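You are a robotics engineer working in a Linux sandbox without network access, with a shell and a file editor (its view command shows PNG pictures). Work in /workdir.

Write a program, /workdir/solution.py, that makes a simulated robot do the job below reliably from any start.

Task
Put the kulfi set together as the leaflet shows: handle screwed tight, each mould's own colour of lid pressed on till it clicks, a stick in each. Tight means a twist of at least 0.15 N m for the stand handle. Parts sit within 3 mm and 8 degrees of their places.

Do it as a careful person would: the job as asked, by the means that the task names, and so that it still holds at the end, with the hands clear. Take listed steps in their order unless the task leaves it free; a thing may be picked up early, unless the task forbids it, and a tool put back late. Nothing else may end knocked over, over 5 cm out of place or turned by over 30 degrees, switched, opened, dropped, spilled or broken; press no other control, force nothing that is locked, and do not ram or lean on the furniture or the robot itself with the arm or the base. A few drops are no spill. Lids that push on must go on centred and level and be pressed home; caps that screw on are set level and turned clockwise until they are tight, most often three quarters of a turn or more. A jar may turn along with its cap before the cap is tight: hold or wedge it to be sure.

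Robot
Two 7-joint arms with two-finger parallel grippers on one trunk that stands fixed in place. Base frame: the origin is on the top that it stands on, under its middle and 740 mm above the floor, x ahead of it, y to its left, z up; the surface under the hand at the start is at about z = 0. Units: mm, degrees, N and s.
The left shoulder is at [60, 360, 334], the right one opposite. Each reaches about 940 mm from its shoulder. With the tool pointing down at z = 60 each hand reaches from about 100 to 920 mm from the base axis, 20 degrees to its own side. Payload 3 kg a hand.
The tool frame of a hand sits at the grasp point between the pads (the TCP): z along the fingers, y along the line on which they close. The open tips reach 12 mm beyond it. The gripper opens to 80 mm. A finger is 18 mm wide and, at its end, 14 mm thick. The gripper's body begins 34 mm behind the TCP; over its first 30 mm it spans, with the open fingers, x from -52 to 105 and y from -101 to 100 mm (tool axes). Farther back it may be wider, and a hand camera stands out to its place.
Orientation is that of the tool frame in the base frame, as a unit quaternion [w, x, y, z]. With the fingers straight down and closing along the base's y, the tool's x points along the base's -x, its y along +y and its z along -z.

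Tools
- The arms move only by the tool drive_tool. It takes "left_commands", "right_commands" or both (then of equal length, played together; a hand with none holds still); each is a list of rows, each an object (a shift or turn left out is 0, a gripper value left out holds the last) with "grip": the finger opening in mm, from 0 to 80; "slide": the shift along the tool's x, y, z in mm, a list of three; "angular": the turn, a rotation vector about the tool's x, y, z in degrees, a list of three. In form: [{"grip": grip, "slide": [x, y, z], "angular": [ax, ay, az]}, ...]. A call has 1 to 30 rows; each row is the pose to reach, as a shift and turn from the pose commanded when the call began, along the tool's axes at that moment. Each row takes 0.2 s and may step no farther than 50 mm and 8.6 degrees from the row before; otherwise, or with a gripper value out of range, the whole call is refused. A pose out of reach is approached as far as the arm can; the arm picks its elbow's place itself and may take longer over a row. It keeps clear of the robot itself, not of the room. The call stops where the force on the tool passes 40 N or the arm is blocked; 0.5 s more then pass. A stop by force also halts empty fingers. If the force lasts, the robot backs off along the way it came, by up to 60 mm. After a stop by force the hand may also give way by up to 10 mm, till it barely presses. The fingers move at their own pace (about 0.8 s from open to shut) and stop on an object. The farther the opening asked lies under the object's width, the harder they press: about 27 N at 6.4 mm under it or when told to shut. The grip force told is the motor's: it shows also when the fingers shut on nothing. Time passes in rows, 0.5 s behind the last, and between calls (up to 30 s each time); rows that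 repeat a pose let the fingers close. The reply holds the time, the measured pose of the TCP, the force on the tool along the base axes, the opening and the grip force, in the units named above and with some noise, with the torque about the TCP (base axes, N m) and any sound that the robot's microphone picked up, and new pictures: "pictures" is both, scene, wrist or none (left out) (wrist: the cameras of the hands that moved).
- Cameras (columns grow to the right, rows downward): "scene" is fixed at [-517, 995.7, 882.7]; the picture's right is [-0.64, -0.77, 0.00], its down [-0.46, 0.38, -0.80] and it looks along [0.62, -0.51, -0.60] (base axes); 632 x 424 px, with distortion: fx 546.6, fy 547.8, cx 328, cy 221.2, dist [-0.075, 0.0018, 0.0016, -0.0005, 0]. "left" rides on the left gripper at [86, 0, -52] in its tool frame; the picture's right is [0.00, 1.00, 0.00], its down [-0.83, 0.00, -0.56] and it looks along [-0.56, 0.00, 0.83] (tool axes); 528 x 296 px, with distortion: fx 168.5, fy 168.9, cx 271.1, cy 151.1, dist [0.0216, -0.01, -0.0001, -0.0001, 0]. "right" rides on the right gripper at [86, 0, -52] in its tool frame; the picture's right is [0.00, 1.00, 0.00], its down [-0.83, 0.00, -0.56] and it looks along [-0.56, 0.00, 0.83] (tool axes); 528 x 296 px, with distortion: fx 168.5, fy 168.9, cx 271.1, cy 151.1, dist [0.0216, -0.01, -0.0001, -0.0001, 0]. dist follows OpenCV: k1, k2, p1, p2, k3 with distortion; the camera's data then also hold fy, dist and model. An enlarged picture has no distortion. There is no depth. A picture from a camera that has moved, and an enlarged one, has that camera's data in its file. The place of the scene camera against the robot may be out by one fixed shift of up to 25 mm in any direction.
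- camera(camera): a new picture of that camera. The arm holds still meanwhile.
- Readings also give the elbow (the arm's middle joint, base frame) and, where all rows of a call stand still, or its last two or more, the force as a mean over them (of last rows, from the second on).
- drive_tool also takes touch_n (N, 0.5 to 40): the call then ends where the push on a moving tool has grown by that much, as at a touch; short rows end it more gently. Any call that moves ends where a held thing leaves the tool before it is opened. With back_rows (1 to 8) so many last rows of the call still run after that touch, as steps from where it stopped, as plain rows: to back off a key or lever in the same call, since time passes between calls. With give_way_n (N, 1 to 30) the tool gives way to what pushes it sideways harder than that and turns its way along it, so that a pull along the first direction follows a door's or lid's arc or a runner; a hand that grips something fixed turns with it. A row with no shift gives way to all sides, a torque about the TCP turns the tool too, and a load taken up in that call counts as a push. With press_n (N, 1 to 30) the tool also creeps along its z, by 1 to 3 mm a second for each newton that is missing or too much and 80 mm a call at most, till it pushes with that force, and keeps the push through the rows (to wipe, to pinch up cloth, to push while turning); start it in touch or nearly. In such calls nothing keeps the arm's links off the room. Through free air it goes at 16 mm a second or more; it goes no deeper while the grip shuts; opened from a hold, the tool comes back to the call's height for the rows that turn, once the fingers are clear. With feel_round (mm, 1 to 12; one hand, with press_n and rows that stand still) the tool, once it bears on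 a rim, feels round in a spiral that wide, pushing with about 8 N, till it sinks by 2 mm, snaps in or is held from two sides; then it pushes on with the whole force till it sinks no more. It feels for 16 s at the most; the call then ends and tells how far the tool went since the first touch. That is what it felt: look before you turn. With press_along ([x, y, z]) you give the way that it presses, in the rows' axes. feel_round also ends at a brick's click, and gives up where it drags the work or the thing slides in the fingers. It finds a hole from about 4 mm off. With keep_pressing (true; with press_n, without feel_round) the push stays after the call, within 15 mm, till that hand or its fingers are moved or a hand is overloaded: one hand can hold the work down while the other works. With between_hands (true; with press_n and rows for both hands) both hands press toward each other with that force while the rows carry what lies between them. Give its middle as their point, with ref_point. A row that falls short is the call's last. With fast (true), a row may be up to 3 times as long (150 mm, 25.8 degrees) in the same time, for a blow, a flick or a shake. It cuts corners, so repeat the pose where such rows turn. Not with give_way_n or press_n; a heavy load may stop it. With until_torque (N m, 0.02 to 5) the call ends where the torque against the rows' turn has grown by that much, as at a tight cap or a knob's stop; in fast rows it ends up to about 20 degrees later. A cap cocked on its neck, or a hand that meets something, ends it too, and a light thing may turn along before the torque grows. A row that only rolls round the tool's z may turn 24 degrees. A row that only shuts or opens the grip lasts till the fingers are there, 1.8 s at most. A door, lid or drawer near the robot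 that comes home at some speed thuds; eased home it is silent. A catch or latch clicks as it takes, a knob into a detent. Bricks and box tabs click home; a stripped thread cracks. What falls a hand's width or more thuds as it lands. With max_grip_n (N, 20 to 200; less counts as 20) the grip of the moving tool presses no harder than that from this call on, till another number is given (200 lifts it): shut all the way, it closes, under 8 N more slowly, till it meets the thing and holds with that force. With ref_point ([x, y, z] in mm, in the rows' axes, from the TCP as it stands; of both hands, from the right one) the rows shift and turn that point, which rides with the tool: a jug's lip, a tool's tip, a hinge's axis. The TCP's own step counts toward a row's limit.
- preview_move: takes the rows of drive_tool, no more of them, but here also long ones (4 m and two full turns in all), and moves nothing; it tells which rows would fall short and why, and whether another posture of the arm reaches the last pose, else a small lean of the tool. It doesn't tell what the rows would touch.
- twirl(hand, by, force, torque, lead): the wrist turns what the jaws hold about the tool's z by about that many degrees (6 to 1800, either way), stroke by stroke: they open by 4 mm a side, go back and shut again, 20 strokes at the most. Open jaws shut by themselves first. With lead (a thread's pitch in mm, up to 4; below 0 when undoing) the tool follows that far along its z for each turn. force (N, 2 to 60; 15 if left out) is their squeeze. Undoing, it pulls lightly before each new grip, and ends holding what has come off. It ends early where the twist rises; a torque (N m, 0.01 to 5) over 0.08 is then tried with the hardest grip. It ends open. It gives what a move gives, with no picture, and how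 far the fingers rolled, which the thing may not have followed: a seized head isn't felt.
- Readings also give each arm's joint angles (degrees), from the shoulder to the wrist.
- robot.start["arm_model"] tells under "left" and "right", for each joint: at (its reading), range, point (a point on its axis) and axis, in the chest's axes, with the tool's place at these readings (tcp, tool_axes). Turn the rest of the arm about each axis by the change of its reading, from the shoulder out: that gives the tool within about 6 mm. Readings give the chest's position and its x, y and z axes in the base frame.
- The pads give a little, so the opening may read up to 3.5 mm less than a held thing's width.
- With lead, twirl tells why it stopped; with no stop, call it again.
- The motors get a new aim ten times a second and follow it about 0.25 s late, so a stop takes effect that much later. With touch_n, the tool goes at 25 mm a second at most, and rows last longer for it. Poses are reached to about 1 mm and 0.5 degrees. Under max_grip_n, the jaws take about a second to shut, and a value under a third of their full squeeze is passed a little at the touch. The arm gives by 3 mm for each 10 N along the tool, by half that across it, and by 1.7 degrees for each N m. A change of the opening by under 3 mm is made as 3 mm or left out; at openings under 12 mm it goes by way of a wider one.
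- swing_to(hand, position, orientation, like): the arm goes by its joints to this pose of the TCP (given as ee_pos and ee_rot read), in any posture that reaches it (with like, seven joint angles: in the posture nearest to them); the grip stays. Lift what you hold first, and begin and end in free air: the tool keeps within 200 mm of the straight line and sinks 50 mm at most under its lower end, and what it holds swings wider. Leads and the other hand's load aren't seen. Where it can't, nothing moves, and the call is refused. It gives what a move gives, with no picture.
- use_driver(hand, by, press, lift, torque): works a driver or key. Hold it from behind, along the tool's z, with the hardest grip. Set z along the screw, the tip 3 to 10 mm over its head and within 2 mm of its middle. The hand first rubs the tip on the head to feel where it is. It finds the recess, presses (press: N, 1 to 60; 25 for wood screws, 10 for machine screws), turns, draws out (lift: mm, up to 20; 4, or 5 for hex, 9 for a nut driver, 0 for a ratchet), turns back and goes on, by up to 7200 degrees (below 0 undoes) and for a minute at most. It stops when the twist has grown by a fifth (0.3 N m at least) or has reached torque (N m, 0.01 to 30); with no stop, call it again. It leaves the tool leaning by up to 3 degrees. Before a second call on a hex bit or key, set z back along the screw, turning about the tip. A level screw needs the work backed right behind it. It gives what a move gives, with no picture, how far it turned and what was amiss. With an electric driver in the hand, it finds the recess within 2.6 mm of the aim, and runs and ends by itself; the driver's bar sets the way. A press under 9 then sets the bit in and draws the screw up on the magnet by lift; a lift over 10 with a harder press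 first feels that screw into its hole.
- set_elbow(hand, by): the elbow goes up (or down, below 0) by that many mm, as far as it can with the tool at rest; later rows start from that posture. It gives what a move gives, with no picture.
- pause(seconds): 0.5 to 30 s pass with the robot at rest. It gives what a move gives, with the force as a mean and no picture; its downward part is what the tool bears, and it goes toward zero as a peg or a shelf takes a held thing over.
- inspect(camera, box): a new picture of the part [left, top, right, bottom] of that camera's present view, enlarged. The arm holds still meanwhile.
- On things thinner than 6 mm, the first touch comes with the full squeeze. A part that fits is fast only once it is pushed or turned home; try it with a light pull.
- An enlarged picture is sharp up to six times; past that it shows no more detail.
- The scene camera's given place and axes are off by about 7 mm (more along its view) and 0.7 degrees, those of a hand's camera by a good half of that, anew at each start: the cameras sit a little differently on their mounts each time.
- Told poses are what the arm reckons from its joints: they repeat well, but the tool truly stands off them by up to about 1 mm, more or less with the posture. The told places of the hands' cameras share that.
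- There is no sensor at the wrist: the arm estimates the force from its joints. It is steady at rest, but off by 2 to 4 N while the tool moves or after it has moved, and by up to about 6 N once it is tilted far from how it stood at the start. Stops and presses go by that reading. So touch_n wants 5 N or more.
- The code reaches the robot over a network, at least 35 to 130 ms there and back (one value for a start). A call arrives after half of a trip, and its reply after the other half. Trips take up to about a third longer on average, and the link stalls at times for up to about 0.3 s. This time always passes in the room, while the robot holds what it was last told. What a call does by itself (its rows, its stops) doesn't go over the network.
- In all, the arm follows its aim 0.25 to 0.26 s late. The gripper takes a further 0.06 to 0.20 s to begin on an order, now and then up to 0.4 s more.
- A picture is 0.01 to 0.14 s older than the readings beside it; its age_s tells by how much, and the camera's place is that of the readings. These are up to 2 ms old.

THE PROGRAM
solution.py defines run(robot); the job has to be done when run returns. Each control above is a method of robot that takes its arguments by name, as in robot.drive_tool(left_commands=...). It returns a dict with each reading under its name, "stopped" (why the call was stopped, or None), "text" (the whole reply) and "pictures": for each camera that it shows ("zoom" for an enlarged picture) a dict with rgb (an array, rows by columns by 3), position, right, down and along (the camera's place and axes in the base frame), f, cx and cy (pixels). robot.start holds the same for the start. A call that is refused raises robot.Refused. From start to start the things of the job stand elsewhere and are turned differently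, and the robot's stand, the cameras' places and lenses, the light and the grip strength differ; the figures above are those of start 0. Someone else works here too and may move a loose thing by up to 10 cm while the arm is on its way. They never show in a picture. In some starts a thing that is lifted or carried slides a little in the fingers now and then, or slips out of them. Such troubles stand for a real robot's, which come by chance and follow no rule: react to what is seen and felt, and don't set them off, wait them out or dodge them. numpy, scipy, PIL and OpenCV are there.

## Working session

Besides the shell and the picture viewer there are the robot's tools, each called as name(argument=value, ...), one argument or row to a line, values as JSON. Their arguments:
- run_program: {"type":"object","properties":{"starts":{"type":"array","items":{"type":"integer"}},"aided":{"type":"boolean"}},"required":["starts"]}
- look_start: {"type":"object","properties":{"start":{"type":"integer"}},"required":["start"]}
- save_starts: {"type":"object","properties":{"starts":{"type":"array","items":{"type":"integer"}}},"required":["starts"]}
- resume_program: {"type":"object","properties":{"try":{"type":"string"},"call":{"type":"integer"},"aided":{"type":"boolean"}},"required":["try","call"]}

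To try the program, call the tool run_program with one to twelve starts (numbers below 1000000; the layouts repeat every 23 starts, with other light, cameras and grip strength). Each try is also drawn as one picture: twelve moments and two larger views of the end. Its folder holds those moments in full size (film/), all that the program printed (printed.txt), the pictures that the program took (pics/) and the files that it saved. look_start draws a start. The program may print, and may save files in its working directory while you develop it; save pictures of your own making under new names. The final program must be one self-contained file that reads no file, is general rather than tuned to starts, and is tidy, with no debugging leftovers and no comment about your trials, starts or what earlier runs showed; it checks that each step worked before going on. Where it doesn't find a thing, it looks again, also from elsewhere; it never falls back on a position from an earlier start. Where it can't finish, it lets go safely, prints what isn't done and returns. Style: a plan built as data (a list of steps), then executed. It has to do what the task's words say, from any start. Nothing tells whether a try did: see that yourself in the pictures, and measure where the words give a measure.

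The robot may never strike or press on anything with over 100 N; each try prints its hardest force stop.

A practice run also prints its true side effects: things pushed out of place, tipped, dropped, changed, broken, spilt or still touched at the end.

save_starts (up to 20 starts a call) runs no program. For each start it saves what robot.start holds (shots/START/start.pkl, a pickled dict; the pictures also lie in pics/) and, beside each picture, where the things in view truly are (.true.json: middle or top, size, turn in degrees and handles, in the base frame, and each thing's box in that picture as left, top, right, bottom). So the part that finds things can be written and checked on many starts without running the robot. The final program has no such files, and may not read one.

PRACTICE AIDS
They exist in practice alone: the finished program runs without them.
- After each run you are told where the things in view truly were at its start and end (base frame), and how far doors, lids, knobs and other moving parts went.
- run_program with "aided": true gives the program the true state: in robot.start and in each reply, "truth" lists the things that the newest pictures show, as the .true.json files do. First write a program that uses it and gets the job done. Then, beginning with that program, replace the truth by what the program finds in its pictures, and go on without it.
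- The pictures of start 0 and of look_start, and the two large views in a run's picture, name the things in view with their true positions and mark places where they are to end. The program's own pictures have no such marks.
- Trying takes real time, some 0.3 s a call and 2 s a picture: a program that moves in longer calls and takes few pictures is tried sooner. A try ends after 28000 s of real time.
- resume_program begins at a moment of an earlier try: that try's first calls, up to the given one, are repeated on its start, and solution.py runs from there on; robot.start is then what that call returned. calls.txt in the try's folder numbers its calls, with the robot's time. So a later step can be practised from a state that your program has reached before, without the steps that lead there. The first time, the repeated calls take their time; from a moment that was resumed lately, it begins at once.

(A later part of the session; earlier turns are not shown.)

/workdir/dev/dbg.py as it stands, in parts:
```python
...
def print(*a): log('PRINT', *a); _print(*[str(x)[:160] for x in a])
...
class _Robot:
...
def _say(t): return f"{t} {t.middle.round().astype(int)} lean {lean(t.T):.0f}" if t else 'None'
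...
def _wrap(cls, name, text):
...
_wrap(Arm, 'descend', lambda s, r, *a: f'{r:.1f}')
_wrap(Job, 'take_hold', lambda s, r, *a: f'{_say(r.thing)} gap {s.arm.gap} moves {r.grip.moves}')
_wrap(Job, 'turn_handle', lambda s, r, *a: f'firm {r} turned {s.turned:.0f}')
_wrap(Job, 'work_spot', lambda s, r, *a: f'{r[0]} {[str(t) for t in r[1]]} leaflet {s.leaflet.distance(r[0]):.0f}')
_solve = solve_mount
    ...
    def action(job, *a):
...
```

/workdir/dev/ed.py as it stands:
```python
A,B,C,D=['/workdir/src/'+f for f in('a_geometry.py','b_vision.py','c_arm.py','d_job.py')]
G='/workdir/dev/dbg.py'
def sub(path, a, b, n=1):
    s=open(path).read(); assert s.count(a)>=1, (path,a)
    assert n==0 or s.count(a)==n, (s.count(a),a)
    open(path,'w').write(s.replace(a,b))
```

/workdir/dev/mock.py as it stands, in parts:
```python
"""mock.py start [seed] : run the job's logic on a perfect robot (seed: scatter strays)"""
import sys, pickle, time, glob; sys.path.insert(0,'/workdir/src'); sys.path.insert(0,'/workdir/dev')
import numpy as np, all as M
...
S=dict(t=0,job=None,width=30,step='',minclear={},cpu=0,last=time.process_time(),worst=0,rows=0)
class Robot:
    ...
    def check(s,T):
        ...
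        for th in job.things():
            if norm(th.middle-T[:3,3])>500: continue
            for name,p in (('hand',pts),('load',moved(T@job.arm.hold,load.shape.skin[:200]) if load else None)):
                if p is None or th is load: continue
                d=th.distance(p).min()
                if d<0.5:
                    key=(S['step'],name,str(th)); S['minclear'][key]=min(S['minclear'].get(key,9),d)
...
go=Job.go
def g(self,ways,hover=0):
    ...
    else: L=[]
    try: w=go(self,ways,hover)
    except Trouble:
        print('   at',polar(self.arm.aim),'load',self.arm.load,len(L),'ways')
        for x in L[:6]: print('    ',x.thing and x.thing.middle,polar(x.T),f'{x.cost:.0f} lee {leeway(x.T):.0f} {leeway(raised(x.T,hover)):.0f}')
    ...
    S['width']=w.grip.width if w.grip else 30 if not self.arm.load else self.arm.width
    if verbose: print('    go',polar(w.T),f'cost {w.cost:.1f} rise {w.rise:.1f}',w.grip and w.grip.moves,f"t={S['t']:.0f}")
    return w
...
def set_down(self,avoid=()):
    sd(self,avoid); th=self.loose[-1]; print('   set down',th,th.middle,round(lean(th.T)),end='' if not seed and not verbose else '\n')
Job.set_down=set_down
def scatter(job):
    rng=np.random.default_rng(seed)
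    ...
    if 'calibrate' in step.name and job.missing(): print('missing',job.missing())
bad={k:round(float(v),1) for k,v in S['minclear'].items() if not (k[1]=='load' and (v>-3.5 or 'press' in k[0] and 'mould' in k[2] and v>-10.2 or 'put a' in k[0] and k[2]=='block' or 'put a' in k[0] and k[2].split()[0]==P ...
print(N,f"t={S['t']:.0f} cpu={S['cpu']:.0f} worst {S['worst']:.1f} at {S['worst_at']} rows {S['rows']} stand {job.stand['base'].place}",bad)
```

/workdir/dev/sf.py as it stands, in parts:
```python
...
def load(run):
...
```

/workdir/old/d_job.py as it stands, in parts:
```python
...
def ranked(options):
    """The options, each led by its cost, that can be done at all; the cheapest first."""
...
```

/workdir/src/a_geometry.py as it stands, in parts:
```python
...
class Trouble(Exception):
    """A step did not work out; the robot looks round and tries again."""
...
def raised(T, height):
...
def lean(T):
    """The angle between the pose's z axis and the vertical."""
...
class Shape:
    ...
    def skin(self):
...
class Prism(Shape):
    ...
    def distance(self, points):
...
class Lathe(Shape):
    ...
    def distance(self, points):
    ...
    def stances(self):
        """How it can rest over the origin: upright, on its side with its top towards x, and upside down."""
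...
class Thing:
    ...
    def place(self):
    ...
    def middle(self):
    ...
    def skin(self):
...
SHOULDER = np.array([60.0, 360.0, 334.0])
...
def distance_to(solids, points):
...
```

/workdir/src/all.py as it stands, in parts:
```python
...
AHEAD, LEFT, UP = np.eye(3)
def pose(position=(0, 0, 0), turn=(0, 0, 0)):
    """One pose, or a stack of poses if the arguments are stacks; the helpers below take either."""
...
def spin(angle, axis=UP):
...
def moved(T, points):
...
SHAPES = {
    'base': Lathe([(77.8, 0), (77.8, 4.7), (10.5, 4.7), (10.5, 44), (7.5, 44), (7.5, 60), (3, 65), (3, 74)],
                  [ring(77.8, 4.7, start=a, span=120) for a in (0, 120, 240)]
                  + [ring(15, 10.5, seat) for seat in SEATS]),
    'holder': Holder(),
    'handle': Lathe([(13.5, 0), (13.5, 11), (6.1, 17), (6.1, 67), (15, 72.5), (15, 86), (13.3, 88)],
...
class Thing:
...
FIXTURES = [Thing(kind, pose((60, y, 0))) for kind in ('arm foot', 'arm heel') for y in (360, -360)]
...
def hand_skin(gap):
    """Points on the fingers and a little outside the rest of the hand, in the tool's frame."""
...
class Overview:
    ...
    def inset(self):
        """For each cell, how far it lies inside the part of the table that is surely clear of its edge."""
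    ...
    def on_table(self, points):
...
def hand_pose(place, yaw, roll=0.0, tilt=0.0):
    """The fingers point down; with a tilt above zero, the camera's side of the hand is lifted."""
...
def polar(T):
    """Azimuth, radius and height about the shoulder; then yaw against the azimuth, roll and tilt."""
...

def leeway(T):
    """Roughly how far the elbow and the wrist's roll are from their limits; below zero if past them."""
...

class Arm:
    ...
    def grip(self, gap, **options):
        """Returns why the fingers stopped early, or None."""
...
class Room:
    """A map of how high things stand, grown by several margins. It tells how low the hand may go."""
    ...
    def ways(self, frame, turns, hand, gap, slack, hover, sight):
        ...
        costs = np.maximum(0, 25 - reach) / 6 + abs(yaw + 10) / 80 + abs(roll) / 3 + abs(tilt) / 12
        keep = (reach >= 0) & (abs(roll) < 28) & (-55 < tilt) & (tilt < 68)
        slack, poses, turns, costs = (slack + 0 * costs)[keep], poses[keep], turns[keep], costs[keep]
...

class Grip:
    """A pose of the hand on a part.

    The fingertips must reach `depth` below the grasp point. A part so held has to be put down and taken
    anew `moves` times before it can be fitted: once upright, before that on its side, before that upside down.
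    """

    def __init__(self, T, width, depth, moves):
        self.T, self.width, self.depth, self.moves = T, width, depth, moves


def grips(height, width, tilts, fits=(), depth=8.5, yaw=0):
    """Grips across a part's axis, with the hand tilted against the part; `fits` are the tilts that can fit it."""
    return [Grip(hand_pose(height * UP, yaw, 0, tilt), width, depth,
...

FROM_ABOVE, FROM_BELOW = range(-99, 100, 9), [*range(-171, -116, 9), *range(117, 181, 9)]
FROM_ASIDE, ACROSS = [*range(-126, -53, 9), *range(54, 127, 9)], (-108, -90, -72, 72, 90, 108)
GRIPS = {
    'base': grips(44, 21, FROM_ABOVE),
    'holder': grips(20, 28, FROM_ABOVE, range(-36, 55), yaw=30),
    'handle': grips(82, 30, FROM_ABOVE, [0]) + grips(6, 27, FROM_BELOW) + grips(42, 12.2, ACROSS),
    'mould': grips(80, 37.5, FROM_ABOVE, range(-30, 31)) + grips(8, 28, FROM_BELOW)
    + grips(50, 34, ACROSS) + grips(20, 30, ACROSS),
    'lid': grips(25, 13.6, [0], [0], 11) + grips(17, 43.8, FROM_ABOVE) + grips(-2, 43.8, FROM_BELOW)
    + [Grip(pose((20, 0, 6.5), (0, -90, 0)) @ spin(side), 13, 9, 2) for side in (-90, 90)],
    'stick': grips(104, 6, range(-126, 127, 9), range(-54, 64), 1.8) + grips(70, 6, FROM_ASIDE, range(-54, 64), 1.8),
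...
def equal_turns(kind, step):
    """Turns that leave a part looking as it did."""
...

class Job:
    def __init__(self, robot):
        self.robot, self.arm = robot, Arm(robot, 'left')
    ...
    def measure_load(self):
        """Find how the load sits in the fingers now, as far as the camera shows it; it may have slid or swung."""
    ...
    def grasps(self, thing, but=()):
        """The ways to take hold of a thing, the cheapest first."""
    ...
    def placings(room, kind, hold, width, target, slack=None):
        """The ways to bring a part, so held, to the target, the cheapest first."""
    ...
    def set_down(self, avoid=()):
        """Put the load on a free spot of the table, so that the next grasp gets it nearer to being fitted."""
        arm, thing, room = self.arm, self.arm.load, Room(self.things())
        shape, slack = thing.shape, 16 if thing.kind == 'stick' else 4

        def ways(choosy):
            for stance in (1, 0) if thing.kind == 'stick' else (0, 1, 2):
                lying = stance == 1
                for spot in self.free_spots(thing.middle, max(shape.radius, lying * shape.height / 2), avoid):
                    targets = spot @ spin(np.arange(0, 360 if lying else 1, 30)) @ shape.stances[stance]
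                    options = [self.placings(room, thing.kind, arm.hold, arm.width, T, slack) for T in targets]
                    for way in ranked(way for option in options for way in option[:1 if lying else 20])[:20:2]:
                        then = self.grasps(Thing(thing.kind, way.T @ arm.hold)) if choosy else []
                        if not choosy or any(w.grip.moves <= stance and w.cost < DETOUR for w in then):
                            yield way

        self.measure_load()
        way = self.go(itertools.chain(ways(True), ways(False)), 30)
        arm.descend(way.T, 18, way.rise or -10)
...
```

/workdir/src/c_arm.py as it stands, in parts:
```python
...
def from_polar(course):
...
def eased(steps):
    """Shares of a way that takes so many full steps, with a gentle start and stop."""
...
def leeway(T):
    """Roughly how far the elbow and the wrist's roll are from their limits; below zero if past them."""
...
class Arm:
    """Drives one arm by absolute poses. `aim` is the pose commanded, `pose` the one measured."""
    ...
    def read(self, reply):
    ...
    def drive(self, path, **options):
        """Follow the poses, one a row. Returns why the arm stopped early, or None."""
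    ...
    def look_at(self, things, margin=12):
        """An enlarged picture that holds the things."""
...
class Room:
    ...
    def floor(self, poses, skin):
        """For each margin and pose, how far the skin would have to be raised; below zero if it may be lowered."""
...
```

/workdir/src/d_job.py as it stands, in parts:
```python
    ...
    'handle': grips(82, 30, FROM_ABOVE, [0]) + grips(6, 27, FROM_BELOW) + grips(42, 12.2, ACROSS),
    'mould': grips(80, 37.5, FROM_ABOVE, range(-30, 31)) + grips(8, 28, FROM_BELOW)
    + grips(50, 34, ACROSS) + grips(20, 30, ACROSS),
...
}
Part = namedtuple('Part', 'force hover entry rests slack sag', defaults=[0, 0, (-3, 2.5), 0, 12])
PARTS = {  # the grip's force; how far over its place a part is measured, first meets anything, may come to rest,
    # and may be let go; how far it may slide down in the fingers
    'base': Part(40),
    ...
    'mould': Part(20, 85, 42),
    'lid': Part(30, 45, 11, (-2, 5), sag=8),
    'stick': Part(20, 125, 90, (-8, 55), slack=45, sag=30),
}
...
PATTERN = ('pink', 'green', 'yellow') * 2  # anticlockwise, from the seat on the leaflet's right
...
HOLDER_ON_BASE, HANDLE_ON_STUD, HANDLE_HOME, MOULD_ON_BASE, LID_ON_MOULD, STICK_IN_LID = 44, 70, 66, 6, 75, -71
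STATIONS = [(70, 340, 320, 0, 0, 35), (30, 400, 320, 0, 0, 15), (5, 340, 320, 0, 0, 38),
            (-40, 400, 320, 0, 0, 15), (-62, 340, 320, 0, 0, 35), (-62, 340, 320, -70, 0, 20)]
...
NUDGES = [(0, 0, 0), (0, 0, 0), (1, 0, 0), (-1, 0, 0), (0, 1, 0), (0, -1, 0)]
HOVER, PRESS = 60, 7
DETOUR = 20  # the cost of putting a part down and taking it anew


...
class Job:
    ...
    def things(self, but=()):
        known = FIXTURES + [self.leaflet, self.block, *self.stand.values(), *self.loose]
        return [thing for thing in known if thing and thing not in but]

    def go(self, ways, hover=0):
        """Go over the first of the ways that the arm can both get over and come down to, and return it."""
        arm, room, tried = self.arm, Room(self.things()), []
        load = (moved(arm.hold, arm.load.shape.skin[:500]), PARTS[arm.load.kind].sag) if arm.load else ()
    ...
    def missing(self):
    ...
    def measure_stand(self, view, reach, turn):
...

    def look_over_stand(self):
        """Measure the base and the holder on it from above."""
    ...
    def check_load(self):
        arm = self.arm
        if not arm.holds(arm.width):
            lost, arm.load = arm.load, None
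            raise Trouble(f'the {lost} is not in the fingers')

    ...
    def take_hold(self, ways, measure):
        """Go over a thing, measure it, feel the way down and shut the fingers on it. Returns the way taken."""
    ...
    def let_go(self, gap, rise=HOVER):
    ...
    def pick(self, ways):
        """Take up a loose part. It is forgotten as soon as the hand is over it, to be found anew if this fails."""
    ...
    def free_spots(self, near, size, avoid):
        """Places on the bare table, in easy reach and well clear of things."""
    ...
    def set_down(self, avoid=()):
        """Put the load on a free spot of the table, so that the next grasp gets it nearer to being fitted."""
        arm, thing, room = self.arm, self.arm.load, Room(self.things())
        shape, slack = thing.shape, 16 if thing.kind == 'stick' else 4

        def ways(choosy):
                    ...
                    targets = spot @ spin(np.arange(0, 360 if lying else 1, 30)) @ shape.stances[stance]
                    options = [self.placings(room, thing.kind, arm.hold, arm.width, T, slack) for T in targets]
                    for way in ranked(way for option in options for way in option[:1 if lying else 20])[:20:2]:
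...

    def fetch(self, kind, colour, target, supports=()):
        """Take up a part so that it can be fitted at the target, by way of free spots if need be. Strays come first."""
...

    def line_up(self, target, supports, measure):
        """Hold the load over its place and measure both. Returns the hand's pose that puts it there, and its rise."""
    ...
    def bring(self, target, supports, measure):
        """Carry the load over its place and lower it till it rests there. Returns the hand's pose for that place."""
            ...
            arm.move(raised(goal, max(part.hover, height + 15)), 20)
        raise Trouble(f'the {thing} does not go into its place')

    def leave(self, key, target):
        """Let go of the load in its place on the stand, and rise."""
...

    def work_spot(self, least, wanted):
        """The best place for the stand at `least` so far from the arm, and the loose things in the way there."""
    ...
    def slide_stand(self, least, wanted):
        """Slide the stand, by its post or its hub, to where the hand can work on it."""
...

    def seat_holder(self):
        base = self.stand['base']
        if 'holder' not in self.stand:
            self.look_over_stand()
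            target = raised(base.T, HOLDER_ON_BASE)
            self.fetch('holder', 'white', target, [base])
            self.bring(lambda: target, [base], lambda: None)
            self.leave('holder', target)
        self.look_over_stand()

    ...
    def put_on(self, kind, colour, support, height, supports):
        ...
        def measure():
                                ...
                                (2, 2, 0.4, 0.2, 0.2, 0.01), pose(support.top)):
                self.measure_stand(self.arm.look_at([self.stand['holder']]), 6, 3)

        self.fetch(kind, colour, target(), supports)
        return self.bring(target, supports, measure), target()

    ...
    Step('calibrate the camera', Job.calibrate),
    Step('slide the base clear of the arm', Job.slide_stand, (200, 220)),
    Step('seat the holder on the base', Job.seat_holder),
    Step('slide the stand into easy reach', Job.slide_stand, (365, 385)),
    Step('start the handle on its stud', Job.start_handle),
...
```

```bash
cd /workdir && cat > /tmp/t.py <<'EOF'
import sys; sys.path.insert(0,'/workdir/src')
from all import *
np.set_printoptions(precision=1, suppress=True, linewidth=220)
room=Room(FIXTURES)
for t in (-36,-27,54,63):
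    g=hand_pose(17*UP,0,0,t); T=pose((400,100,0))
    sk=moved(g,hand_skin(51)); k=sk[:,2].argmin()
    print(t,'lowest',sk[k],hand_skin(51)[k],len(Job.placings(room,'lid',inv(g),43.8,T,4)))
job=Job.__new__(Job); job.leaflet=job.block=None; job.stand={}; job.loose=[]
w=job.grasps(Thing('lid',pose((400,100,0))))
print([(round(x.cost,1),x.grip.moves) for x in w[:5]], min((x.cost for x in w if x.grip.moves==0),default=None))
for e in (1e-9,1e-4,0.3):
  w=job.grasps(Thing('lid',pose((400,100,0),(e,e/2,33))))
  print(min((x.cost for x in w if x.grip.moves==0),default=None))
EOF
python3 /tmp/t.py
```

```text
-36 lowest [-95.4  18.   -3.5] [ 89.2  18.  -39.5] 0
-27 lowest [ -2.5 -40.    2.8] [  8.7 -40.   11.5] 40
54 lowest [ 64.  -18.2  -4.8] [-55.2 -18.2 -39. ] 0
63 lowest [ 59.8 -18.2 -14.5] [-55.2 -18.2 -39. ] 0
[(np.float64(0.0), 0), (np.float64(0.1), 0), (np.float64(0.2), 0), (np.float64(0.3), 0), (np.float64(0.3), 0)] 0.007433042107394046
0.005880097698101627
0.005889299638130094
0.033486757875164114
```

```bash
cd /workdir && cat > /tmp/e.py <<'EOF'
import sys; sys.path.insert(0,'/workdir/dev')
from ed import *
sub(D,'''Part = namedtuple('Part', 'force hover entry rests slack sag', defaults=[0, 0, (-3, 2.5), 0, 12])
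PARTS = {  # the grip's force; how far over its place a part is measured, first meets anything, may come to rest,
    # and may be let go; how far it may slide down in the fingers''','''Part = namedtuple('Part', 'force hover entry rests slack drop sag', defaults=[0, 0, (-3, 2.5), 0, 4, 12])
PARTS = {  # the grip's force; how far over its place a part is measured, first meets anything, may come to rest,
    # and may be let go; how far over the table it may be let go; how far it may slide down in the fingers''')
sub(D,"(-2, 5), sag=8)","(-2, 5), drop=8, sag=8)")
sub(D,"slack=45, sag=30)","slack=45, drop=16, sag=30)")
sub(D,"shape, slack = thing.shape, 16 if thing.kind == 'stick' else 4","shape, drop = thing.shape, PARTS[thing.kind].drop")
sub(D,"arm.hold, arm.width, T, slack) for T in targets]","arm.hold, arm.width, T, drop) for T in targets]")
s=open(D).read()
a=s.index("    def fetch(self"); b=s.index("    def line_up(")
s=s[:a]+'''    def put_aside(self, thing, avoid):
        self.pick(self.grasps(thing))
        self.set_down(avoid)

    def make_room(self, thing):
        """Move away one of the loose parts that keep the hand from a thing, or the stand if that is in the way."""
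        groups = [[other] for other in self.loose if other is not thing and (other.kind != 'stick' or other.stray)]
        if thing.skin[:, 2].min() < 3:
            groups.append(list(self.stand.values()))
        groups.sort(key=lambda group: distance_to(group, thing.middle))
        enough = len(self.grasps(thing)) + 4
        for count, group in enumerate(groups[:6]):
            if len(self.grasps(thing, sum(groups[:count + 1], []))) >= enough:
                if group[0] in self.loose:
                    return self.put_aside(group[0], [thing.middle])
                return self.slide_stand(365, 385, thing)
        raise Trouble(f'the {thing} cannot be taken')

    def fetch(self, kind, colour, target, supports=()):
        """Take up a part so that it can be fitted at the target, by way of free spots if need be. Strays come first."""
        arm, self.leads = self.arm, [Thing(kind, target, colour)]
        for _ in range(10):
            room = Room(self.things(but=supports))
            parts = [thing for thing in self.loose if (thing.kind, thing.colour) == (kind, colour)]
            if not parts:
                raise Trouble(f'no {self.leads[0]} is to be seen')

            @functools.lru_cache(None)
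            def cost_of_fitting(grip):
                placings = [] if grip.moves else self.placings(room, kind, inv(grip.T), grip.width, target)
                return placings[0].cost if placings else DETOUR * (1 + max(1, grip.moves))

            ways = [way._replace(cost=way.cost + cost_of_fitting(way.grip) + 9 * DETOUR * (not thing.stray))
                    for thing in parts for way in self.grasps(thing)]
            try:
                way = self.pick(ranked(ways))
            except NoWay:
                self.make_room(parts[-1])
                return self.fetch(kind, colour, target, supports)
            if not way.grip.moves and self.placings(Room(self.things(but=supports)), kind, arm.hold, arm.width, target):
                return
            self.set_down()
        raise Trouble(f'the {self.leads[0]} cannot be brought to its place')

'''+s[b:]
open(D,'w').write(s)
EOF
python3 /tmp/e.py; grep -n "target" src/d_job.py | sed -n 1,50p | cut -c1-150
```

```text
116:    def look_over(self, target, distance, yaws=(0, -30, 30, -60, 60, -90), tilts=(0, 15, 30, 45)):
117:        """Put the camera at a distance from the target, facing it."""
118:        room, turns, ways = Room(self.things()), spin(bearing(target - SHOULDER) + np.array(yaws)), []
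122:            ways += room.ways(pose(target), turns, T, 80, 90, 0, target + 25 * UP)
303:    def placings(room, kind, hold, width, target, slack=None):
304:        """The ways to bring a part, so held, to the target, the cheapest first."""
306:        return room.ways(target, equal_turns(kind, 6), inv(hold), width + 7, part.slack if slack is None else slack,
307:                         part.hover, target[:3, 3] + (part.entry + 5) * UP)
372:                    targets = spot @ spin(np.arange(0, 360 if lying else 1, 30)) @ shape.stances[stance]
373:                    options = [self.placings(room, thing.kind, arm.hold, arm.width, T, drop) for T in targets]
405:    def fetch(self, kind, colour, target, supports=()):
406:        """Take up a part so that it can be fitted at the target, by way of free spots if need be. Strays come first."""
407:        arm, self.leads = self.arm, [Thing(kind, target, colour)]
416:                placings = [] if grip.moves else self.placings(room, kind, inv(grip.T), grip.width, target)
425:                return self.fetch(kind, colour, target, supports)
426:            if not way.grip.moves and self.placings(Room(self.things(but=supports)), kind, arm.hold, arm.width, target):
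431:    def line_up(self, target, supports, measure):
436:            ways = self.placings(Room(self.things(but=supports)), kind, arm.hold, arm.width, target())
442:            goal = target() @ way.turn @ inv(arm.hold)
447:    def bring(self, target, supports, measure):
452:            goal, rise = self.line_up(target, supports, measure)
462:    def leave(self, key, target):
464:        self.stand[key], self.arm.load.T = self.arm.load, target
571:            target = raised(base.T, HOLDER_ON_BASE)
572:            self.fetch('holder', 'white', target, [base])
573:            self.bring(lambda: target, [base], lambda: None)
574:            self.leave('holder', target)
597:        def target():
601:            self.fetch('handle', 'black', target(), [holder])
602:            self.bring(target, [holder], lambda: self.measure_stand(arm.look_at([holder]), 6, 3))
628:        def target():
632:            self.fetch('mould', PATTERN[seat], target())
633:            self.bring(target, (), lambda: self.measure_stand(self.arm.look_at([holder]), 6, 3))
634:            self.leave(('mould', seat), target())
639:        def target():
647:        self.fetch(kind, colour, target(), supports)
648:        return self.bring(target, supports, measure), target()
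654:        goal, target = self.put_on('lid', PATTERN[seat], mould, LID_ON_MOULD, [mould])
661:        self.leave(('lid', seat), target)
665:            _, target = self.put_on('stick', 'wood', self.stand['lid', seat], STICK_IN_LID, ())
666:            self.leave(('stick', seat), target)
```

```bash
cd /workdir && cat > /tmp/e.py <<'EOF'
import sys; sys.path.insert(0,'/workdir/dev')
from ed import *
sub(D,'''        return [thing for thing in known if thing and thing not in but]
''','''        return [thing for thing in known if thing and thing not in but]

    def movables(self, but):
        return [thing for thing in self.loose if thing is not but and (thing.kind != 'stick' or thing.stray)]
''')
sub(D,"groups = [[other] for other in self.loose if other is not thing and (other.kind != 'stick' or other.stray)]","groups = [[other] for other in self.movables(but=thing)]")
sub(D,"return self.slide_stand(365, 385, thing)","return self.slide_stand(*self.work_spot(*EASY_REACH, shun=thing))")
sub(D,"HOVER, PRESS = 60, 7\n","HOVER, PRESS = 60, 7\nCLEAR_OF_ARM, EASY_REACH = (200, 220), (365, 385)  # the least and the wanted distance from the shoulder's axis\n")
sub(D,"Job.slide_stand, (200, 220))","Job.bring_stand_out, CLEAR_OF_ARM)")
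sub(D,"Job.slide_stand, (365, 385))","Job.bring_stand_out, EASY_REACH)")
sub(D,"arm, self.leads = self.arm, [Thing(kind, target, colour)]\n        for _ in range(10):\n            room = Room(self.things(but=supports))\n","arm = self.arm\n        for _ in range(12):\n            room, self.leads = Room(self.things(but=supports)), [Thing(kind, target(), colour)]\n")
sub(D,"self.placings(room, kind, inv(grip.T), grip.width, target)","self.placings(room, kind, inv(grip.T), grip.width, target())")
sub(D,'''                return self.fetch(kind, colour, target, supports)
            if not way.grip.moves and self.placings(Room(self.things(but=supports)), kind, arm.hold, arm.width, target):
                return
''','''                continue
            room = Room(self.things(but=supports))
            if not way.grip.moves and self.placings(room, kind, arm.hold, arm.width, target()):
                return
''')
sub(D,'''    def bring(self, target, supports, measure):
        """Carry the load over its place and lower it till it rests there. Returns the hand's pose for that place."""
        arm, thing = self.arm, self.arm.load
        part = PARTS[thing.kind]
''','''    def bring(self, kind, colour, target, supports, measure):
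        """Carry a part over its place and lower it till it rests there. Returns the hand's pose for that place."""
        arm, part = self.arm, PARTS[kind]
        self.fetch(kind, colour, target, supports)
''')
sub(D,"raise Trouble(f'the {thing} does not go into its place')","raise Trouble(f'the {arm.load} does not go into its place')")
sub(D,'''            self.fetch('holder', 'white', target, [base])
            self.bring(lambda: target, [base], lambda: None)
            self.leave('holder', target)''','''            self.bring('holder', 'white', target, [base], lambda: None)
            self.leave('holder', target())''')
sub(D,'''        base = self.stand['base']
        if 'holder' not in self.stand:
            self.look_over_stand()
            target = raised(base.T, HOLDER_ON_BASE)
''','''        base = self.stand['base']

        def target():
            return raised(base.T, HOLDER_ON_BASE)

        if 'holder' not in self.stand:
            self.look_over_stand()
''')
sub(D,'''            self.fetch('handle', 'black', target(), [holder])
            self.bring(target, [holder], lambda: self.measure_stand(arm.look_at([holder]), 6, 3))''','''            self.bring('handle', 'black', target, [holder], self.glance_at_stand)''')
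sub(D,'''            self.fetch('mould', PATTERN[seat], target())
            self.bring(target, (), lambda: self.measure_stand(self.arm.look_at([holder]), 6, 3))''','''            self.bring('mould', PATTERN[seat], target, (), self.glance_at_stand)''')
sub(D,'''                self.measure_stand(self.arm.look_at([self.stand['holder']]), 6, 3)

        self.fetch(kind, colour, target(), supports)
        return self.bring(target, supports, measure), target()''','''                self.glance_at_stand()

        return self.bring(kind, colour, target, supports, measure), target()''')
sub(D,'''    def look_over_stand(self):''','''    def glance_at_stand(self):
        self.measure_stand(self.arm.look_at([self.stand.get('holder', self.stand['base'])]), 6, 4)

    def look_over_stand(self):''')
s=open(D).read()
a=s.index("    def work_spot(self"); b=s.index("    def seat_holder(")
s=s[:a]+'''    def work_spot(self, least, wanted, shun=None):
        """The best place for the stand at `least` so far from the arm, and the loose things in the way there."""
        start, movable = self.stand['base'].place, self.movables(but=shun)
        points = self.overview.points(2)[::2, ::2].reshape(-1, 3)
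        radius = norm((points - SHOULDER)[:, :2], axis=1)
        keep = (radius > least) & (radius < 515) & (self.overview.inset[::2, ::2].ravel() > 60)
        keep &= norm(points - start, axis=1) < 400
        points, radius = points[keep], radius[keep]
        ways = start + (0, 0, 2) + np.linspace(0.2, 1, 17)[:, None, None] * (points - start) * (1, 1, 0)
        blocked = [thing.distance(ways).min(0) < (83 if thing.kind == 'holder' else 93) for thing in movable]
        cost = 60 * sum(blocked) + 0.03 * norm(points - start, axis=1) + 0.2 * np.maximum(0, wanted - radius)
        cost += 0.6 * np.maximum(0, 150 - self.leaflet.distance(points))
        cost += sum(0.4 * np.maximum(0, (125 if thing.kind == 'lid' else 105) - thing.distance(points))
                    for thing in self.loose if thing.kind != 'holder')
        if shun:
            cost += 2 * np.maximum(0, 190 - shun.distance(points))
        for thing in self.things(but=[*self.stand.values(), *movable]):
            cost += 1000 * (thing.distance(ways).min(0) < min(88, thing.distance(start + (0, 0, 2)) - 1))
        best = cost.argmin()
        return points[best] * (1, 1, 0), [thing for thing, hit in zip(movable, blocked) if hit[best]]

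    def slide_stand(self, spot, in_the_way):
        """Clear the way, then slide the stand to the spot by its topmost part."""
        arm, base, parts = self.arm, self.stand['base'], list(self.stand.values())
        top = self.stand.get('handle') or self.stand.get('holder') or base
        for thing in in_the_way:
            self.put_aside(thing, np.linspace(base.place, spot, 9))
        room = Room(self.things(but=parts))

        def share_of_way(T):
            steps = pose(np.outer(np.linspace(0.1, 1, 10), (spot - base.place) * (1, 1, 0))) @ T
            reach = np.minimum(leeway(steps), leeway(raised(steps, HOVER)))
            return np.cumprod((room.floor(steps, hand_skin(44))[1] < 0) & (reach > 0)).mean()

        for _ in range(4):
            if norm((spot - base.place)[:2]) < 8:
                return
            ways = [way._replace(cost=way.cost - 10 * share_of_way(way.T)) for way in self.grasps(top, [base])[:30]]
            way = self.take_hold(ranked(ways), lambda thing: self.glance_at_stand())
            shift, before = (spot - base.place) * (1, 1, 0) * share_of_way(arm.aim), arm.pose
            stopped = arm.drive(pose(np.outer(eased(norm(shift) / 14), shift)) @ raised(arm.aim, 1))
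            for thing in parts:
                thing.T = pose((arm.pose - before)[:3, 3] * (1, 1, 0)) @ thing.T
            self.let_go(way.grip.width + 12)
            if stopped:
                raise Trouble(f'the stand does not slide: {stopped}')
            self.look_over_stand()
        raise Trouble('the stand does not get to the work spot')

    def bring_stand_out(self, least, wanted):
        self.look_over_stand()
        if norm((self.stand['base'].place - SHOULDER)[:2]) < wanted:
            self.slide_stand(*self.work_spot(least, wanted))

'''+s[b:]
open(D,'w').write(s)
sub(D,'''        self.pick(self.grasps(thing))
        self.set_down(avoid)''','''        self.pick(ranked(way._replace(cost=way.cost + 9 * max(1, way.grip.moves)) for way in self.grasps(thing)))
        self.set_down(avoid)''')
sub(G,"_wrap(Job, 'work_spot', lambda s, r, *a:","_wrap(Job, 'make_room', lambda s, r, *a: _say(a[0]))\n_wrap(Job, 'work_spot', lambda s, r, *a:")

m='/workdir/dev/mock.py'; s=open(m).read()
a=s.index("def scatter(job):"); b=s.index("bad={")
s=s[:a]+'''rng=np.random.default_rng(seed); LOST=[]; P=float(os.environ.get('P',0.35)) if seed else 0; STATS=Counter()
follow=Arm.follow
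def fo(self,path):
    job=S['job']
    if self.load and len(path)>12 and S.get('carry') and rng.random()<P and STATS[S['step']]<2:
        STATS[S['step']]+=1
        k=rng.integers(1,len(path)); follow(self,path[:k]); th=self.load; c=th.middle
        for n in range(3000):
            k={'stick':1,'holder':0}.get(th.kind, rng.choice(3,p={'lid':(.4,.25,.35),'mould':(.1,.85,.05),'handle':(.1,.85,.05),'stick':(0,1,0),'holder':(1,0,0)}[th.kind]))
            th.T=pose(c*(1,1,0)+np.r_[rng.normal(0,(15 if k!=1 else 45)+n/20,2),0],(0,0,rng.uniform(0,360)))@th.shape.stances[k]
            if distance_to(job.things(),th.skin).min()>0.5 and job.overview.on_table(th.middle[None])[0]: break
        th.stray=True; LOST.append(th); self.load=None; robot.gap['left']=0; self.gap=0; STATS['slips']+=1
        near=sorted(job.things(),key=lambda t:t.distance(th.skin).min())[:2]
        S['stray']=f"{th} {th.middle} stance {k} head {round(th.heading)} r={norm((th.middle-SHOULDER)[:2]):.0f} near {[(t.kind,round(t.distance(th.skin).min())) for t in near]}"
        if verbose: print('  slip',S['stray'])
        raise Trouble('slip')
    follow(self,path)
Arm.follow=fo
def search(s,d): s.loose+=LOST; LOST.clear()
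Job.search=search
mr=Job.make_room
def make_room(s,th):
    STATS['room']+=1
    if verbose: print('  make room',th)
    mr(s,th)
Job.make_room=make_room
robot=Robot(); job=S['job']=Job(robot)
for step in PLAN:
    S['step']=step.name; others=0
    if verbose: print(step.name)
    for failures in range(20):
        try:
            if failures: job.recover()
            step.action(job,*step.arguments); break
        except Trouble as e:
            if str(e)=='slip': continue
            others+=1
            if verbose: print('  trouble',e)
            if others==2:
                print('FAIL',N,seed,step.name,'|',e,'|',S.get('stray')); STATS['fail']+=1
                pickle.dump((job.leaflet,job.block,job.stand,job.loose,job.arm.load,job.arm.hold,job.arm.aim),open(f'/tmp/fail_{N}_{seed}_{STATS["fail"]}.pkl','wb'))
                th=job.arm.load or [t for t in job.loose if t.stray][-1]; job.arm.load=None
                if th in job.loose: job.loose.remove(th)
                th.T=next(job.free_spots(th.middle,60,()))@th.shape.stances[th.kind=='stick']; job.loose.append(th)
                job.arm.aim=robot.T['left']=from_polar(STATIONS[2])
            if others==4: print('GIVE UP',N,seed,step.name,e); sys.exit()
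    if 'calibrate' in step.name and job.missing(): print('missing',job.missing())
'''+s[b:]
s=s.replace("import sys, pickle","import os, sys, pickle").replace("    try: w=go(self,ways,hover)\n    except Trouble:\n        print(","    S['carry']=True\n    try: w=go(self,ways,hover); S['carry']=False\n    except NoWay:\n        S['carry']=False\n        if verbose: print(")
s=s.replace("th=self.loose[-1]; print('   set down',th,th.middle,round(lean(th.T)),end='' if not seed and not verbose else '\\n')","th=self.loose[-1]; STATS['set']+=1\n    if verbose: print('   set down',th,th.middle,round(lean(th.T)))")
s=s.replace("""stand {job.stand['base'].place}",bad)""","""stand {job.stand['base'].place}",{k:STATS[k] for k in('slips','set','room','fail')},bad)""")
s=s.replace("'slide' in k[0])}","'slide' in k[0]) and not (k[1]=='hand' and k[2]=='handle' and v>-4)}")
open(m,'w').write(s)
EOF
python3 /tmp/e.py && dev/build && time dev/mockall 1 5 1 3 19
```

```text
1656 src/all.py
FAIL 5 1 stand a yellow mould in seat 3 | the yellow mould cannot be brought to its place | yellow mould [458. 396.  16.] stance 1 head -136 r=399 near [('holder', 23), ('base', 26)]
5 t=2170 cpu=125 worst 4.2 at calibrate the camera rows 6537 stand [336. 630.   0.] {'slips': 7, 'set': 32, 'room': 2, 'fail': 1} {('stand a yellow mould in seat 6', 'hand', 'handle'): -8.1, ('press a pink lid on mould 4', 'hand', 'handle'): -9.0}
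FAIL 1 1 press a yellow lid on mould 3 | the yellow lid cannot be brought to its place | yellow lid [440. 368.  22.] stance 1 head 145 r=380 near [('leaflet', 112), ('holder', 128)]
FAIL 1 1 press a green lid on mould 5 | the green lid cannot be brought to its place | green lid [376. 618.  22.] stance 1 head 10 r=408 near [('holder', 12), ('base', 21)]
1 t=2911 cpu=151 worst 4.1 at calibrate the camera rows 8876 stand [480. 594.   0.] {'slips': 10, 'set': 55, 'room': 1, 'fail': 2} {('stand a pink mould in seat 4', 'hand', 'handle'): -8.6}
FAIL 3 1 press a green lid on mould 2 | the green lid cannot be brought to its place | green lid [395. 161.  10.] stance 2 head 180 r=390 near [('lid', 44), ('lid', 75)]
3 t=2041 cpu=119 worst 4.2 at calibrate the camera rows 6101 stand [306. 684.   0.] {'slips': 5, 'set': 32, 'room': 1, 'fail': 1} {('stand a pink mould in seat 4', 'hand', 'handle'): -9.2, ('press a green lid on mould 2', 'hand', 'green mould'): -10.3, ('press a green lid on mould 2', 'hand', 'green lid'): -4.6, ('press a green lid on mould 5', 'hand', 'green mould'): -10.5, ('press a green lid on mould 5', 'hand', 'green lid'): -5.1, ('press a yellow lid on mould 6', 'hand', 'yellow mould'): -1
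FAIL 19 1 stand a pink mould in seat 4 | the pink mould cannot be taken | pink mould [279. 359.  16.] stance 1 head 132 r=219 near [('base', 39), ('holder', 41)]
FAIL 19 1 press a yellow lid on mould 6 | the yellow lid cannot be brought to its place | yellow lid [336.  94.  10.] stance 2 head 167 r=383 near [('holder', 98), ('base', 106)]
19 t=2188 cpu=128 worst 4.2 at calibrate the camera rows 6535 stand [402. 540.   0.] {'slips': 9, 'set': 31, 'room': 4, 'fail': 2} {('stand a pink mould in seat 4', 'hand', 'handle'): -7.8, ('put a stick in lid 6', 'hand', 'handle'): -9.2}
real	6m20.507s
user	11m29.189s
sys	0m3.848s
```

```bash
cd /workdir && python3 - <<'EOF'
m='/workdir/dev/mock.py'; s=open(m).read()
s=s.replace("job.arm.hold,job.arm.aim),open(","job.arm.hold,job.arm.aim,step.name),open(")
s=s.replace("robot=Robot(); job=S['job']=Job(robot)\n","""robot=Robot(); job=S['job']=Job(robot)
if os.environ.get('F'):
    for step in PLAN[:3]: step.action(job)
    st=pickle.load(open(os.environ['F'],'rb')); job.leaflet,job.block,job.stand,job.loose=st[:4]; P=0; verbose=True
    step=[s for s in PLAN if s.name==(st[7] if len(st)>7 else os.environ['STEP'])][0]
    print([(str(t),t.middle,round(lean(t.T))) for t in job.loose if t.stray]); step.action(job,*step.arguments); sys.exit()
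""")
open(m,'w').write(s)
EOF
export OMP_NUM_THREADS=1; (F=/tmp/fail_5_1_1.pkl STEP="stand a yellow mould in seat 3" timeout 40 python3 -u dev/mock.py 5 1 2>&1 | head -12 | cut -c1-150) & (F=/tmp/fail_1_1_1.pkl STEP="press a yellow lid on mould 3" timeout 40 python3 -u dev/mock.py 1 1 2>&1 | head -12 | cut -c1-150 > /tmp/o2); wait; cat /tmp/o2
```

```text
[('yellow mould', array([384., 432.,  16.]), 86)]
    go [ 13. 295.  19.   0.   0. -32.] cost 47.9 rise 0.0 1 t=54
    go [ 11. 376.  80. -72.   0.  54.] cost 5.3 rise 0.0 None t=72
   set down yellow mould [429. 432.  42.] 0
    go [ 11. 376.  80. -11.  -0.  -9.] cost 6.8 rise 0.0 0 t=84
    go [ -9. 393.  87. -68.  -0.  -9.] cost 5.5 rise 0.0 None t=99
[('yellow lid', array([429., 369.,  22.]), 90)]
    go [  2. 363.  22. -31.   0. -27.] cost 44.3 rise 0.0 1 t=53
    go [  2. 363.  23. -31.   0. -27.] cost 2.5 rise 0.0 None t=68
   set down yellow lid [429. 369.  22.] 90
    go [  2. 363.  22. -31.   0. -27.] cost 44.3 rise 0.0 1 t=79
    go [  2. 363.  23. -31.   0. -27.] cost 2.5 rise 0.0 None t=92
   set down yellow lid [429. 369.  22.] 90
    go [  2. 363.  22. -31.  -0. -27.] cost 44.3 rise 0.0 1 t=102
    go [  2. 363.  23. -31.  -0. -27.] cost 2.5 rise 0.0 None t=116
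   set down yellow lid [429. 369.  22.] 90
    go [  2. 363.  22. -31.   0. -27.] cost 44.3 rise 0.0 1 t=126
    go [  2. 363.  23. -31.   0. -27.] cost 2.5 rise 0.0 None t=139
```

```bash
cd /workdir && cat > /tmp/e.py <<'EOF'
import sys; sys.path.insert(0,'/workdir/dev')
from ed import *
s=open(D).read()
a=s.index("class Grip:"); b=s.index("FROM_ABOVE, FROM_BELOW =")
s=s[:a]+'''class Grip:
    """A pose of the hand on a part. The fingertips must reach `depth` below the grasp point."""

    def __init__(self, T, width, depth, fits=False):
        self.T, self.width, self.depth, self.fits = T, width, depth, fits


def grips(height, width, tilts, fits=(), depth=8.5, yaw=0):
    """Grips across a part's axis, with the hand tilted against the part; `fits` are the tilts that can fit it."""
    return [Grip(hand_pose(height * UP, yaw, 0, tilt), width, depth, tilt in fits) for tilt in tilts]


'''+s[b:]
open(D,'w').write(s)
sub(D,"13, 9, 2) for side","13, 9) for side")
sub(D,'''class Job:
''','''def resting_poses(kind):
    """A part's stances, first the one from which it is taken to be fitted."""
    return SHAPES[kind].stances[1::-1] if kind == 'stick' else SHAPES[kind].stances


@functools.lru_cache(None)
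def detours(kind, grip):
    """How often a part so held has to be put down and taken anew before it can be fitted."""
    if grip.fits:
        return 0
    for count, stance in enumerate(resting_poses(kind), 1):
        poses = stance @ equal_turns(kind, 30) @ grip.T
        lowest = moved(poses, hand_skin(round(grip.width + 7)))[..., 2].min(1)
        if (handy(poses) & (lowest + PARTS[kind].drop > 1.5)).any():
            return count
    return 4


class Job:
''')
sub(C,'''def leeway(T):''','''def handy(T):
    """Whether the fingers point downward enough for the arm to work so."""
    roll, tilt = polar(T).T[4:]
    return (abs(roll) < 28) & (-55 < tilt) & (tilt < 68)


def leeway(T):''')
sub(C,"keep = (reach >= 0) & (abs(roll) < 28) & (-55 < tilt) & (tilt < 68)","keep = (reach >= 0) & handy(poses)")
s=open(D).read()
a=s.index("        arm, thing, room = self.arm, self.arm.load, Room(self.things())"); b=s.index("        self.measure_load()\n        way = self.go(itertools.chain")
s=s[:a]+'''        arm, thing, room = self.arm, self.arm.load, Room(self.things())
        kind, shape = thing.kind, thing.shape

        def ways(choosy):
            for rank, stance in enumerate(resting_poses(kind)):
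                lying = 45 < lean(stance) < 135
                for spot in self.free_spots(thing.middle, max(shape.radius, lying * shape.height / 2), avoid):
                    options = [self.placings(room, kind, arm.hold, arm.width, T, PARTS[kind].drop)
                               for T in spot @ spin(np.arange(0, 360 if lying else 1, 30)) @ stance]
                    for way in ranked(way for option in options for way in option[:1 if lying else 20])[:20:2]:
                        then = self.grasps(Thing(kind, way.T @ arm.hold)) if choosy else []
                        if not choosy or any(detours(kind, w.grip) <= rank and w.cost < DETOUR for w in then):
                            yield way

'''+s[b:]
open(D,'w').write(s)
sub(D,"self.pick(ranked(way._replace(cost=way.cost + 9 * max(1, way.grip.moves)) for way in self.grasps(thing)))","self.pick(ranked(way._replace(cost=way.cost + 9 * max(1, detours(thing.kind, way.grip)))\n                         for way in self.grasps(thing)))")
sub(D,"placings = [] if grip.moves else self.placings(room, kind, inv(grip.T), grip.width, target())","placings = self.placings(room, kind, inv(grip.T), grip.width, target()) if grip.fits else []")
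sub(D,"DETOUR * (1 + max(1, grip.moves))","DETOUR * (1 + max(1, detours(kind, grip)))")
sub(D,"if not way.grip.moves and self.placings","if way.grip.fits and self.placings")
sub(G,"moves {r.grip.moves}","moves {detours(r.thing.kind, r.grip)}")
sub('/workdir/dev/mock.py',"w.grip and w.grip.moves","w.grip and detours(w.thing.kind,w.grip)")
EOF
python3 /tmp/e.py && dev/build && python3 - <<'EOF'
import sys; sys.path.insert(0,'/workdir/src')
from all import *
for kind,L in GRIPS.items():
    print(kind,' '.join(f"{g.T[2,3]:.0f}/{polar(g.T)[5]:.0f}:{detours(kind,g)}" for g in L if kind not in('base','holder')))
EOF
OMP_NUM_THREADS=1 timeout 100 python3 -u dev/mock.py 5 1 v 2>&1 | awk '/seat 3/{p=1} p' | head -24 | cut -c1-150
```

```text
1676 src/all.py
base 
holder 
handle 82/-99:2 82/-90:2 82/-81:2 82/-72:2 82/-63:2 82/-54:1 82/-45:1 82/-36:1 82/-27:1 82/-18:1 82/-9:1 82/-0:0 82/9:1 82/18:1 82/27:1 82/36:1 82/45:1 82/54:1 82/63:1 82/72:2 82/81:2 82/90:2 82/99:2 6/-171:3 6/-162:3 6/-153:3 6/-144:3 6/-135:3 6/-126:3 6/-117:2 6/117:2 6/126:2 6/135:2 6/144:3 6/153:3 6/162:3 6/171:3 6/180:3 42/-108:2 42/-90:2 42/-72:2 42/72:2 42/90:2 42/108:2
mould 80/-99:2 80/-90:2 80/-81:2 80/-72:2 80/-63:2 80/-54:1 80/-45:1 80/-36:1 80/-27:0 80/-18:0 80/-9:0 80/-0:0 80/9:0 80/18:0 80/27:0 80/36:1 80/45:1 80/54:1 80/63:1 80/72:2 80/81:2 80/90:2 80/99:2 8/-171:3 8/-162:3 8/-153:3 8/-144:3 8/-135:3 8/-126:3 8/-117:2 8/117:2 8/126:2 8/135:2 8/144:3 8/153:3 8/162:3 8/171:3 8/180:3 50/-108:2 50/-90:2 50/-72:2 50/72:2 50/90:2 50/108:2 20/-108:2 20/-90:2 20/-72:2 20/72:2 20/90:2 20/108:2
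lid 25/-0:0 17/-99:2 17/-90:2 17/-81:2 17/-72:2 17/-63:2 17/-54:2 17/-45:2 17/-36:1 17/-27:1 17/-18:1 17/-9:1 17/-0:1 17/9:1 17/18:1 17/27:1 17/36:1 17/45:1 17/54:1 17/63:2 17/72:2 17/81:2 17/90:2 17/99:2 -2/-171:3 -2/-162:3 -2/-153:3 -2/-144:3 -2/-135:3 -2/-126:2 -2/-117:2 -2/117:2 -2/126:2 -2/135:2 -2/144:2 -2/153:3 -2/162:3 -2/171:3 -2/180:3 6/135:2 6/135:2
stick 104/-126:2 104/-117:1 104/-108:1 104/-99:1 104/-90:1 104/-81:1 104/-72:1 104/-63:1 104/-54:0 104/-45:0 104/-36:0 104/-27:0 104/-18:0 104/-9:0 104/-0:0 104/9:0 104/18:0 104/27:0 104/36:0 104/45:0 104/54:0 104/63:0 104/72:1 104/81:1 104/90:1 104/99:1 104/108:1 104/117:1 104/126:1 70/-126:2 70/-117:1 70/-108:1 70/-99:1 70/-90:1 70/-81:1 70/-72:1 70/-63:1 70/-54:0 70/54:0 70/63:0 70/72:1 70/81:1 70/90:1 70/99:1 70/108:1 70/117:1 70/126:1
stand a yellow mould in seat 3
    go [ 51. 501.  80.  -3.   0.  -9.] cost 186.9 rise 0.0 0 t=503
    go [ -9. 393.  87. -63.  -0.  -9.] cost 5.4 rise 0.0 None t=520
stand a pink mould in seat 4
    go [ 43. 446.  80.  -7.   0.  -9.] cost 190.2 rise 0.0 0 t=537
  slip pink mould [402. 396.  16.] stance 1 head -136 r=344 near [('holder', 23), ('base', 31)]
    go [-62. 340. 320. -70.   0.  20.] cost 0.0 rise 0.0 None t=561
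    go [-62. 340. 320.   0.   0.  35.] cost 0.0 rise 0.0 None t=566
    go [-40. 400. 320.   0.   0.  15.] cost 0.0 rise 0.0 None t=568
    go [  5. 340. 320.   0.   0.  38.] cost 0.0 rise 0.0 None t=571
    go [ 30. 400. 320.   0.   0.  15.] cost 0.0 rise 0.0 None t=574
    go [ 70. 340. 320.   0.   0.  35.] cost 0.0 rise 0.0 None t=577
    go [-17. 370. 159.   0.   0.  -0.] cost 5.1 rise 0.0 None t=583
    go [  8. 362.  15.  36.   0.  22.] cost 67.4 rise 0.4 2 t=587
    go [ 68. 399.  16. -86.  -6.  22.] cost 10.4 rise 2.1 None t=605
   set down pink mould [186. 738.  16.] 86
    go [ 77. 400.  19.  85.   0.  32.] cost 44.2 rise 0.0 1 t=620
    go [ 72. 397.  80. -36.  -0. -54.] cost 4.8 rise 0.0 None t=639
   set down pink mould [186. 738.  42.] 0
    go [ 72. 398.  80. -13.  -0.  -9.] cost 10.2 rise 0.0 0 t=650
    go [-10. 337.  87.  -3.  -0.  -9.] cost 8.7 rise 0.0 None t=665
stand a green mould in seat 5
    go [ 25. 415.  80. -13.   0.  -9.] cost 189.6 rise 0.0 0 t=681
  slip green mould [325. 208.  16.] stance 1 head 101 r=305 near [('holder', 9), ('base', 10)]
```

```bash
cd /workdir && for n in 0 14; do dev/lg 024_start$n 300 560 | grep -A0 " go " | awk '$7>70 && $7<100 || $5>70 && $5<100' | cut -d' ' -f3-10 | tr '\n' ';' | cut -c1-700; echo; done; sed -i "s/grips(80, 37.5/grips(82, 37.5/" src/d_job.py; dev/build; (OMP_NUM_THREADS=1 python3 -u dev/mock.py 5 0 v 2>&1 | awk '/stand a/{p=1} /press a/{exit} p' | grep go | cut -d't' -f1-2 | tr -s ' ' | tr '\n' ';')
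```

```text
[41 281 84 -17 0 18] cost 185.8;[0 373 91 -34 0 18] cost 3.4;[72 306 84 -36 0 18] cost 186.1;[4 421 91 22 0 18] cost 3.4;[56 322 84 -8 0 18] cost 186.4;[12 422 91 74 0 18] cost 4.1;[12 422 87 74 1 19] cost 4.3;[40 419 84 -28 0 -9] cost 186.9;[17 376 91 -51 0 -9] cost 5.3;[27 369 84 -63 0 -18] cost 194.3;[13 324 91 -95 0 -18] cost 11.6;[48 386 84 -12 0 18] cost 193.8;[3 325 91 -85 0 18] cost 11.5;

[21 263 84 3 0 18] cost 185.8;[-40 431 90 10 0 18] cost 3.3;[-2 348 84 -10 0 18] cost 186.3;[-33 443 91 62 0 18] cost 3.9;[19 447 84 -7 0 -9] cost 186.9;[-28 406 90 -63 0 -9] cost 5.4;[5 226 84 -5 0 27] cost 195.5;[-29 351 90 64 0 27] cost 12.2;[36 127 84 0 0 54] cost 225.9;[36 399 83 -12 0 54] cost 4.5;[36 400 84 -6 0 -9] cost 187.6;[-38 336 90 68 0 -9] cost 11.3;[17 358 84 -5 0 18] cost 193.2;[-43 380 91 -35 0 18] cost 10.8;

1676 src/all.py
 go [ 32. 302. 82. -8. 0. 18.] cost 185.6 rise 0.0 0 ; go [-22. 418. 89. 10. 0. 18.] cost 3.2 rise 0.0 None ; go [ 69. 445. 82. -9. 0. 18.] cost 186.3 rise 0.0 0 ; go [-15. 430. 89. 63. -0. 18.] cost 3.9 rise 0.0 None ; go [ 51. 501. 82. -3. 0. -9.] cost 186.9 rise 0.0 0 ; go [ -9. 393. 89. -63. 0. -9.] cost 5.4 rise 0.0 None ; go [ 43. 446. 82. -7. 0. -9.] cost 190.1 rise 0.0 0 ; go [-10. 337. 89. -2. 0. -9.] cost 8.7 rise 0.0 None ; go [ 25. 415. 82. -13. 0. -9.] cost 189.6 rise 0.0 0 ; go [-20. 323. 89. 68. 0. -9.] cost 8.1 rise 0.0 None ; go [ 54. 346. 82. -6. 0. 18.] cost 193.2 rise 0.0 0 ; go [-25. 367. 89. -35. -0. 18.] cost 10.8 rise 0.0 None ;
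```

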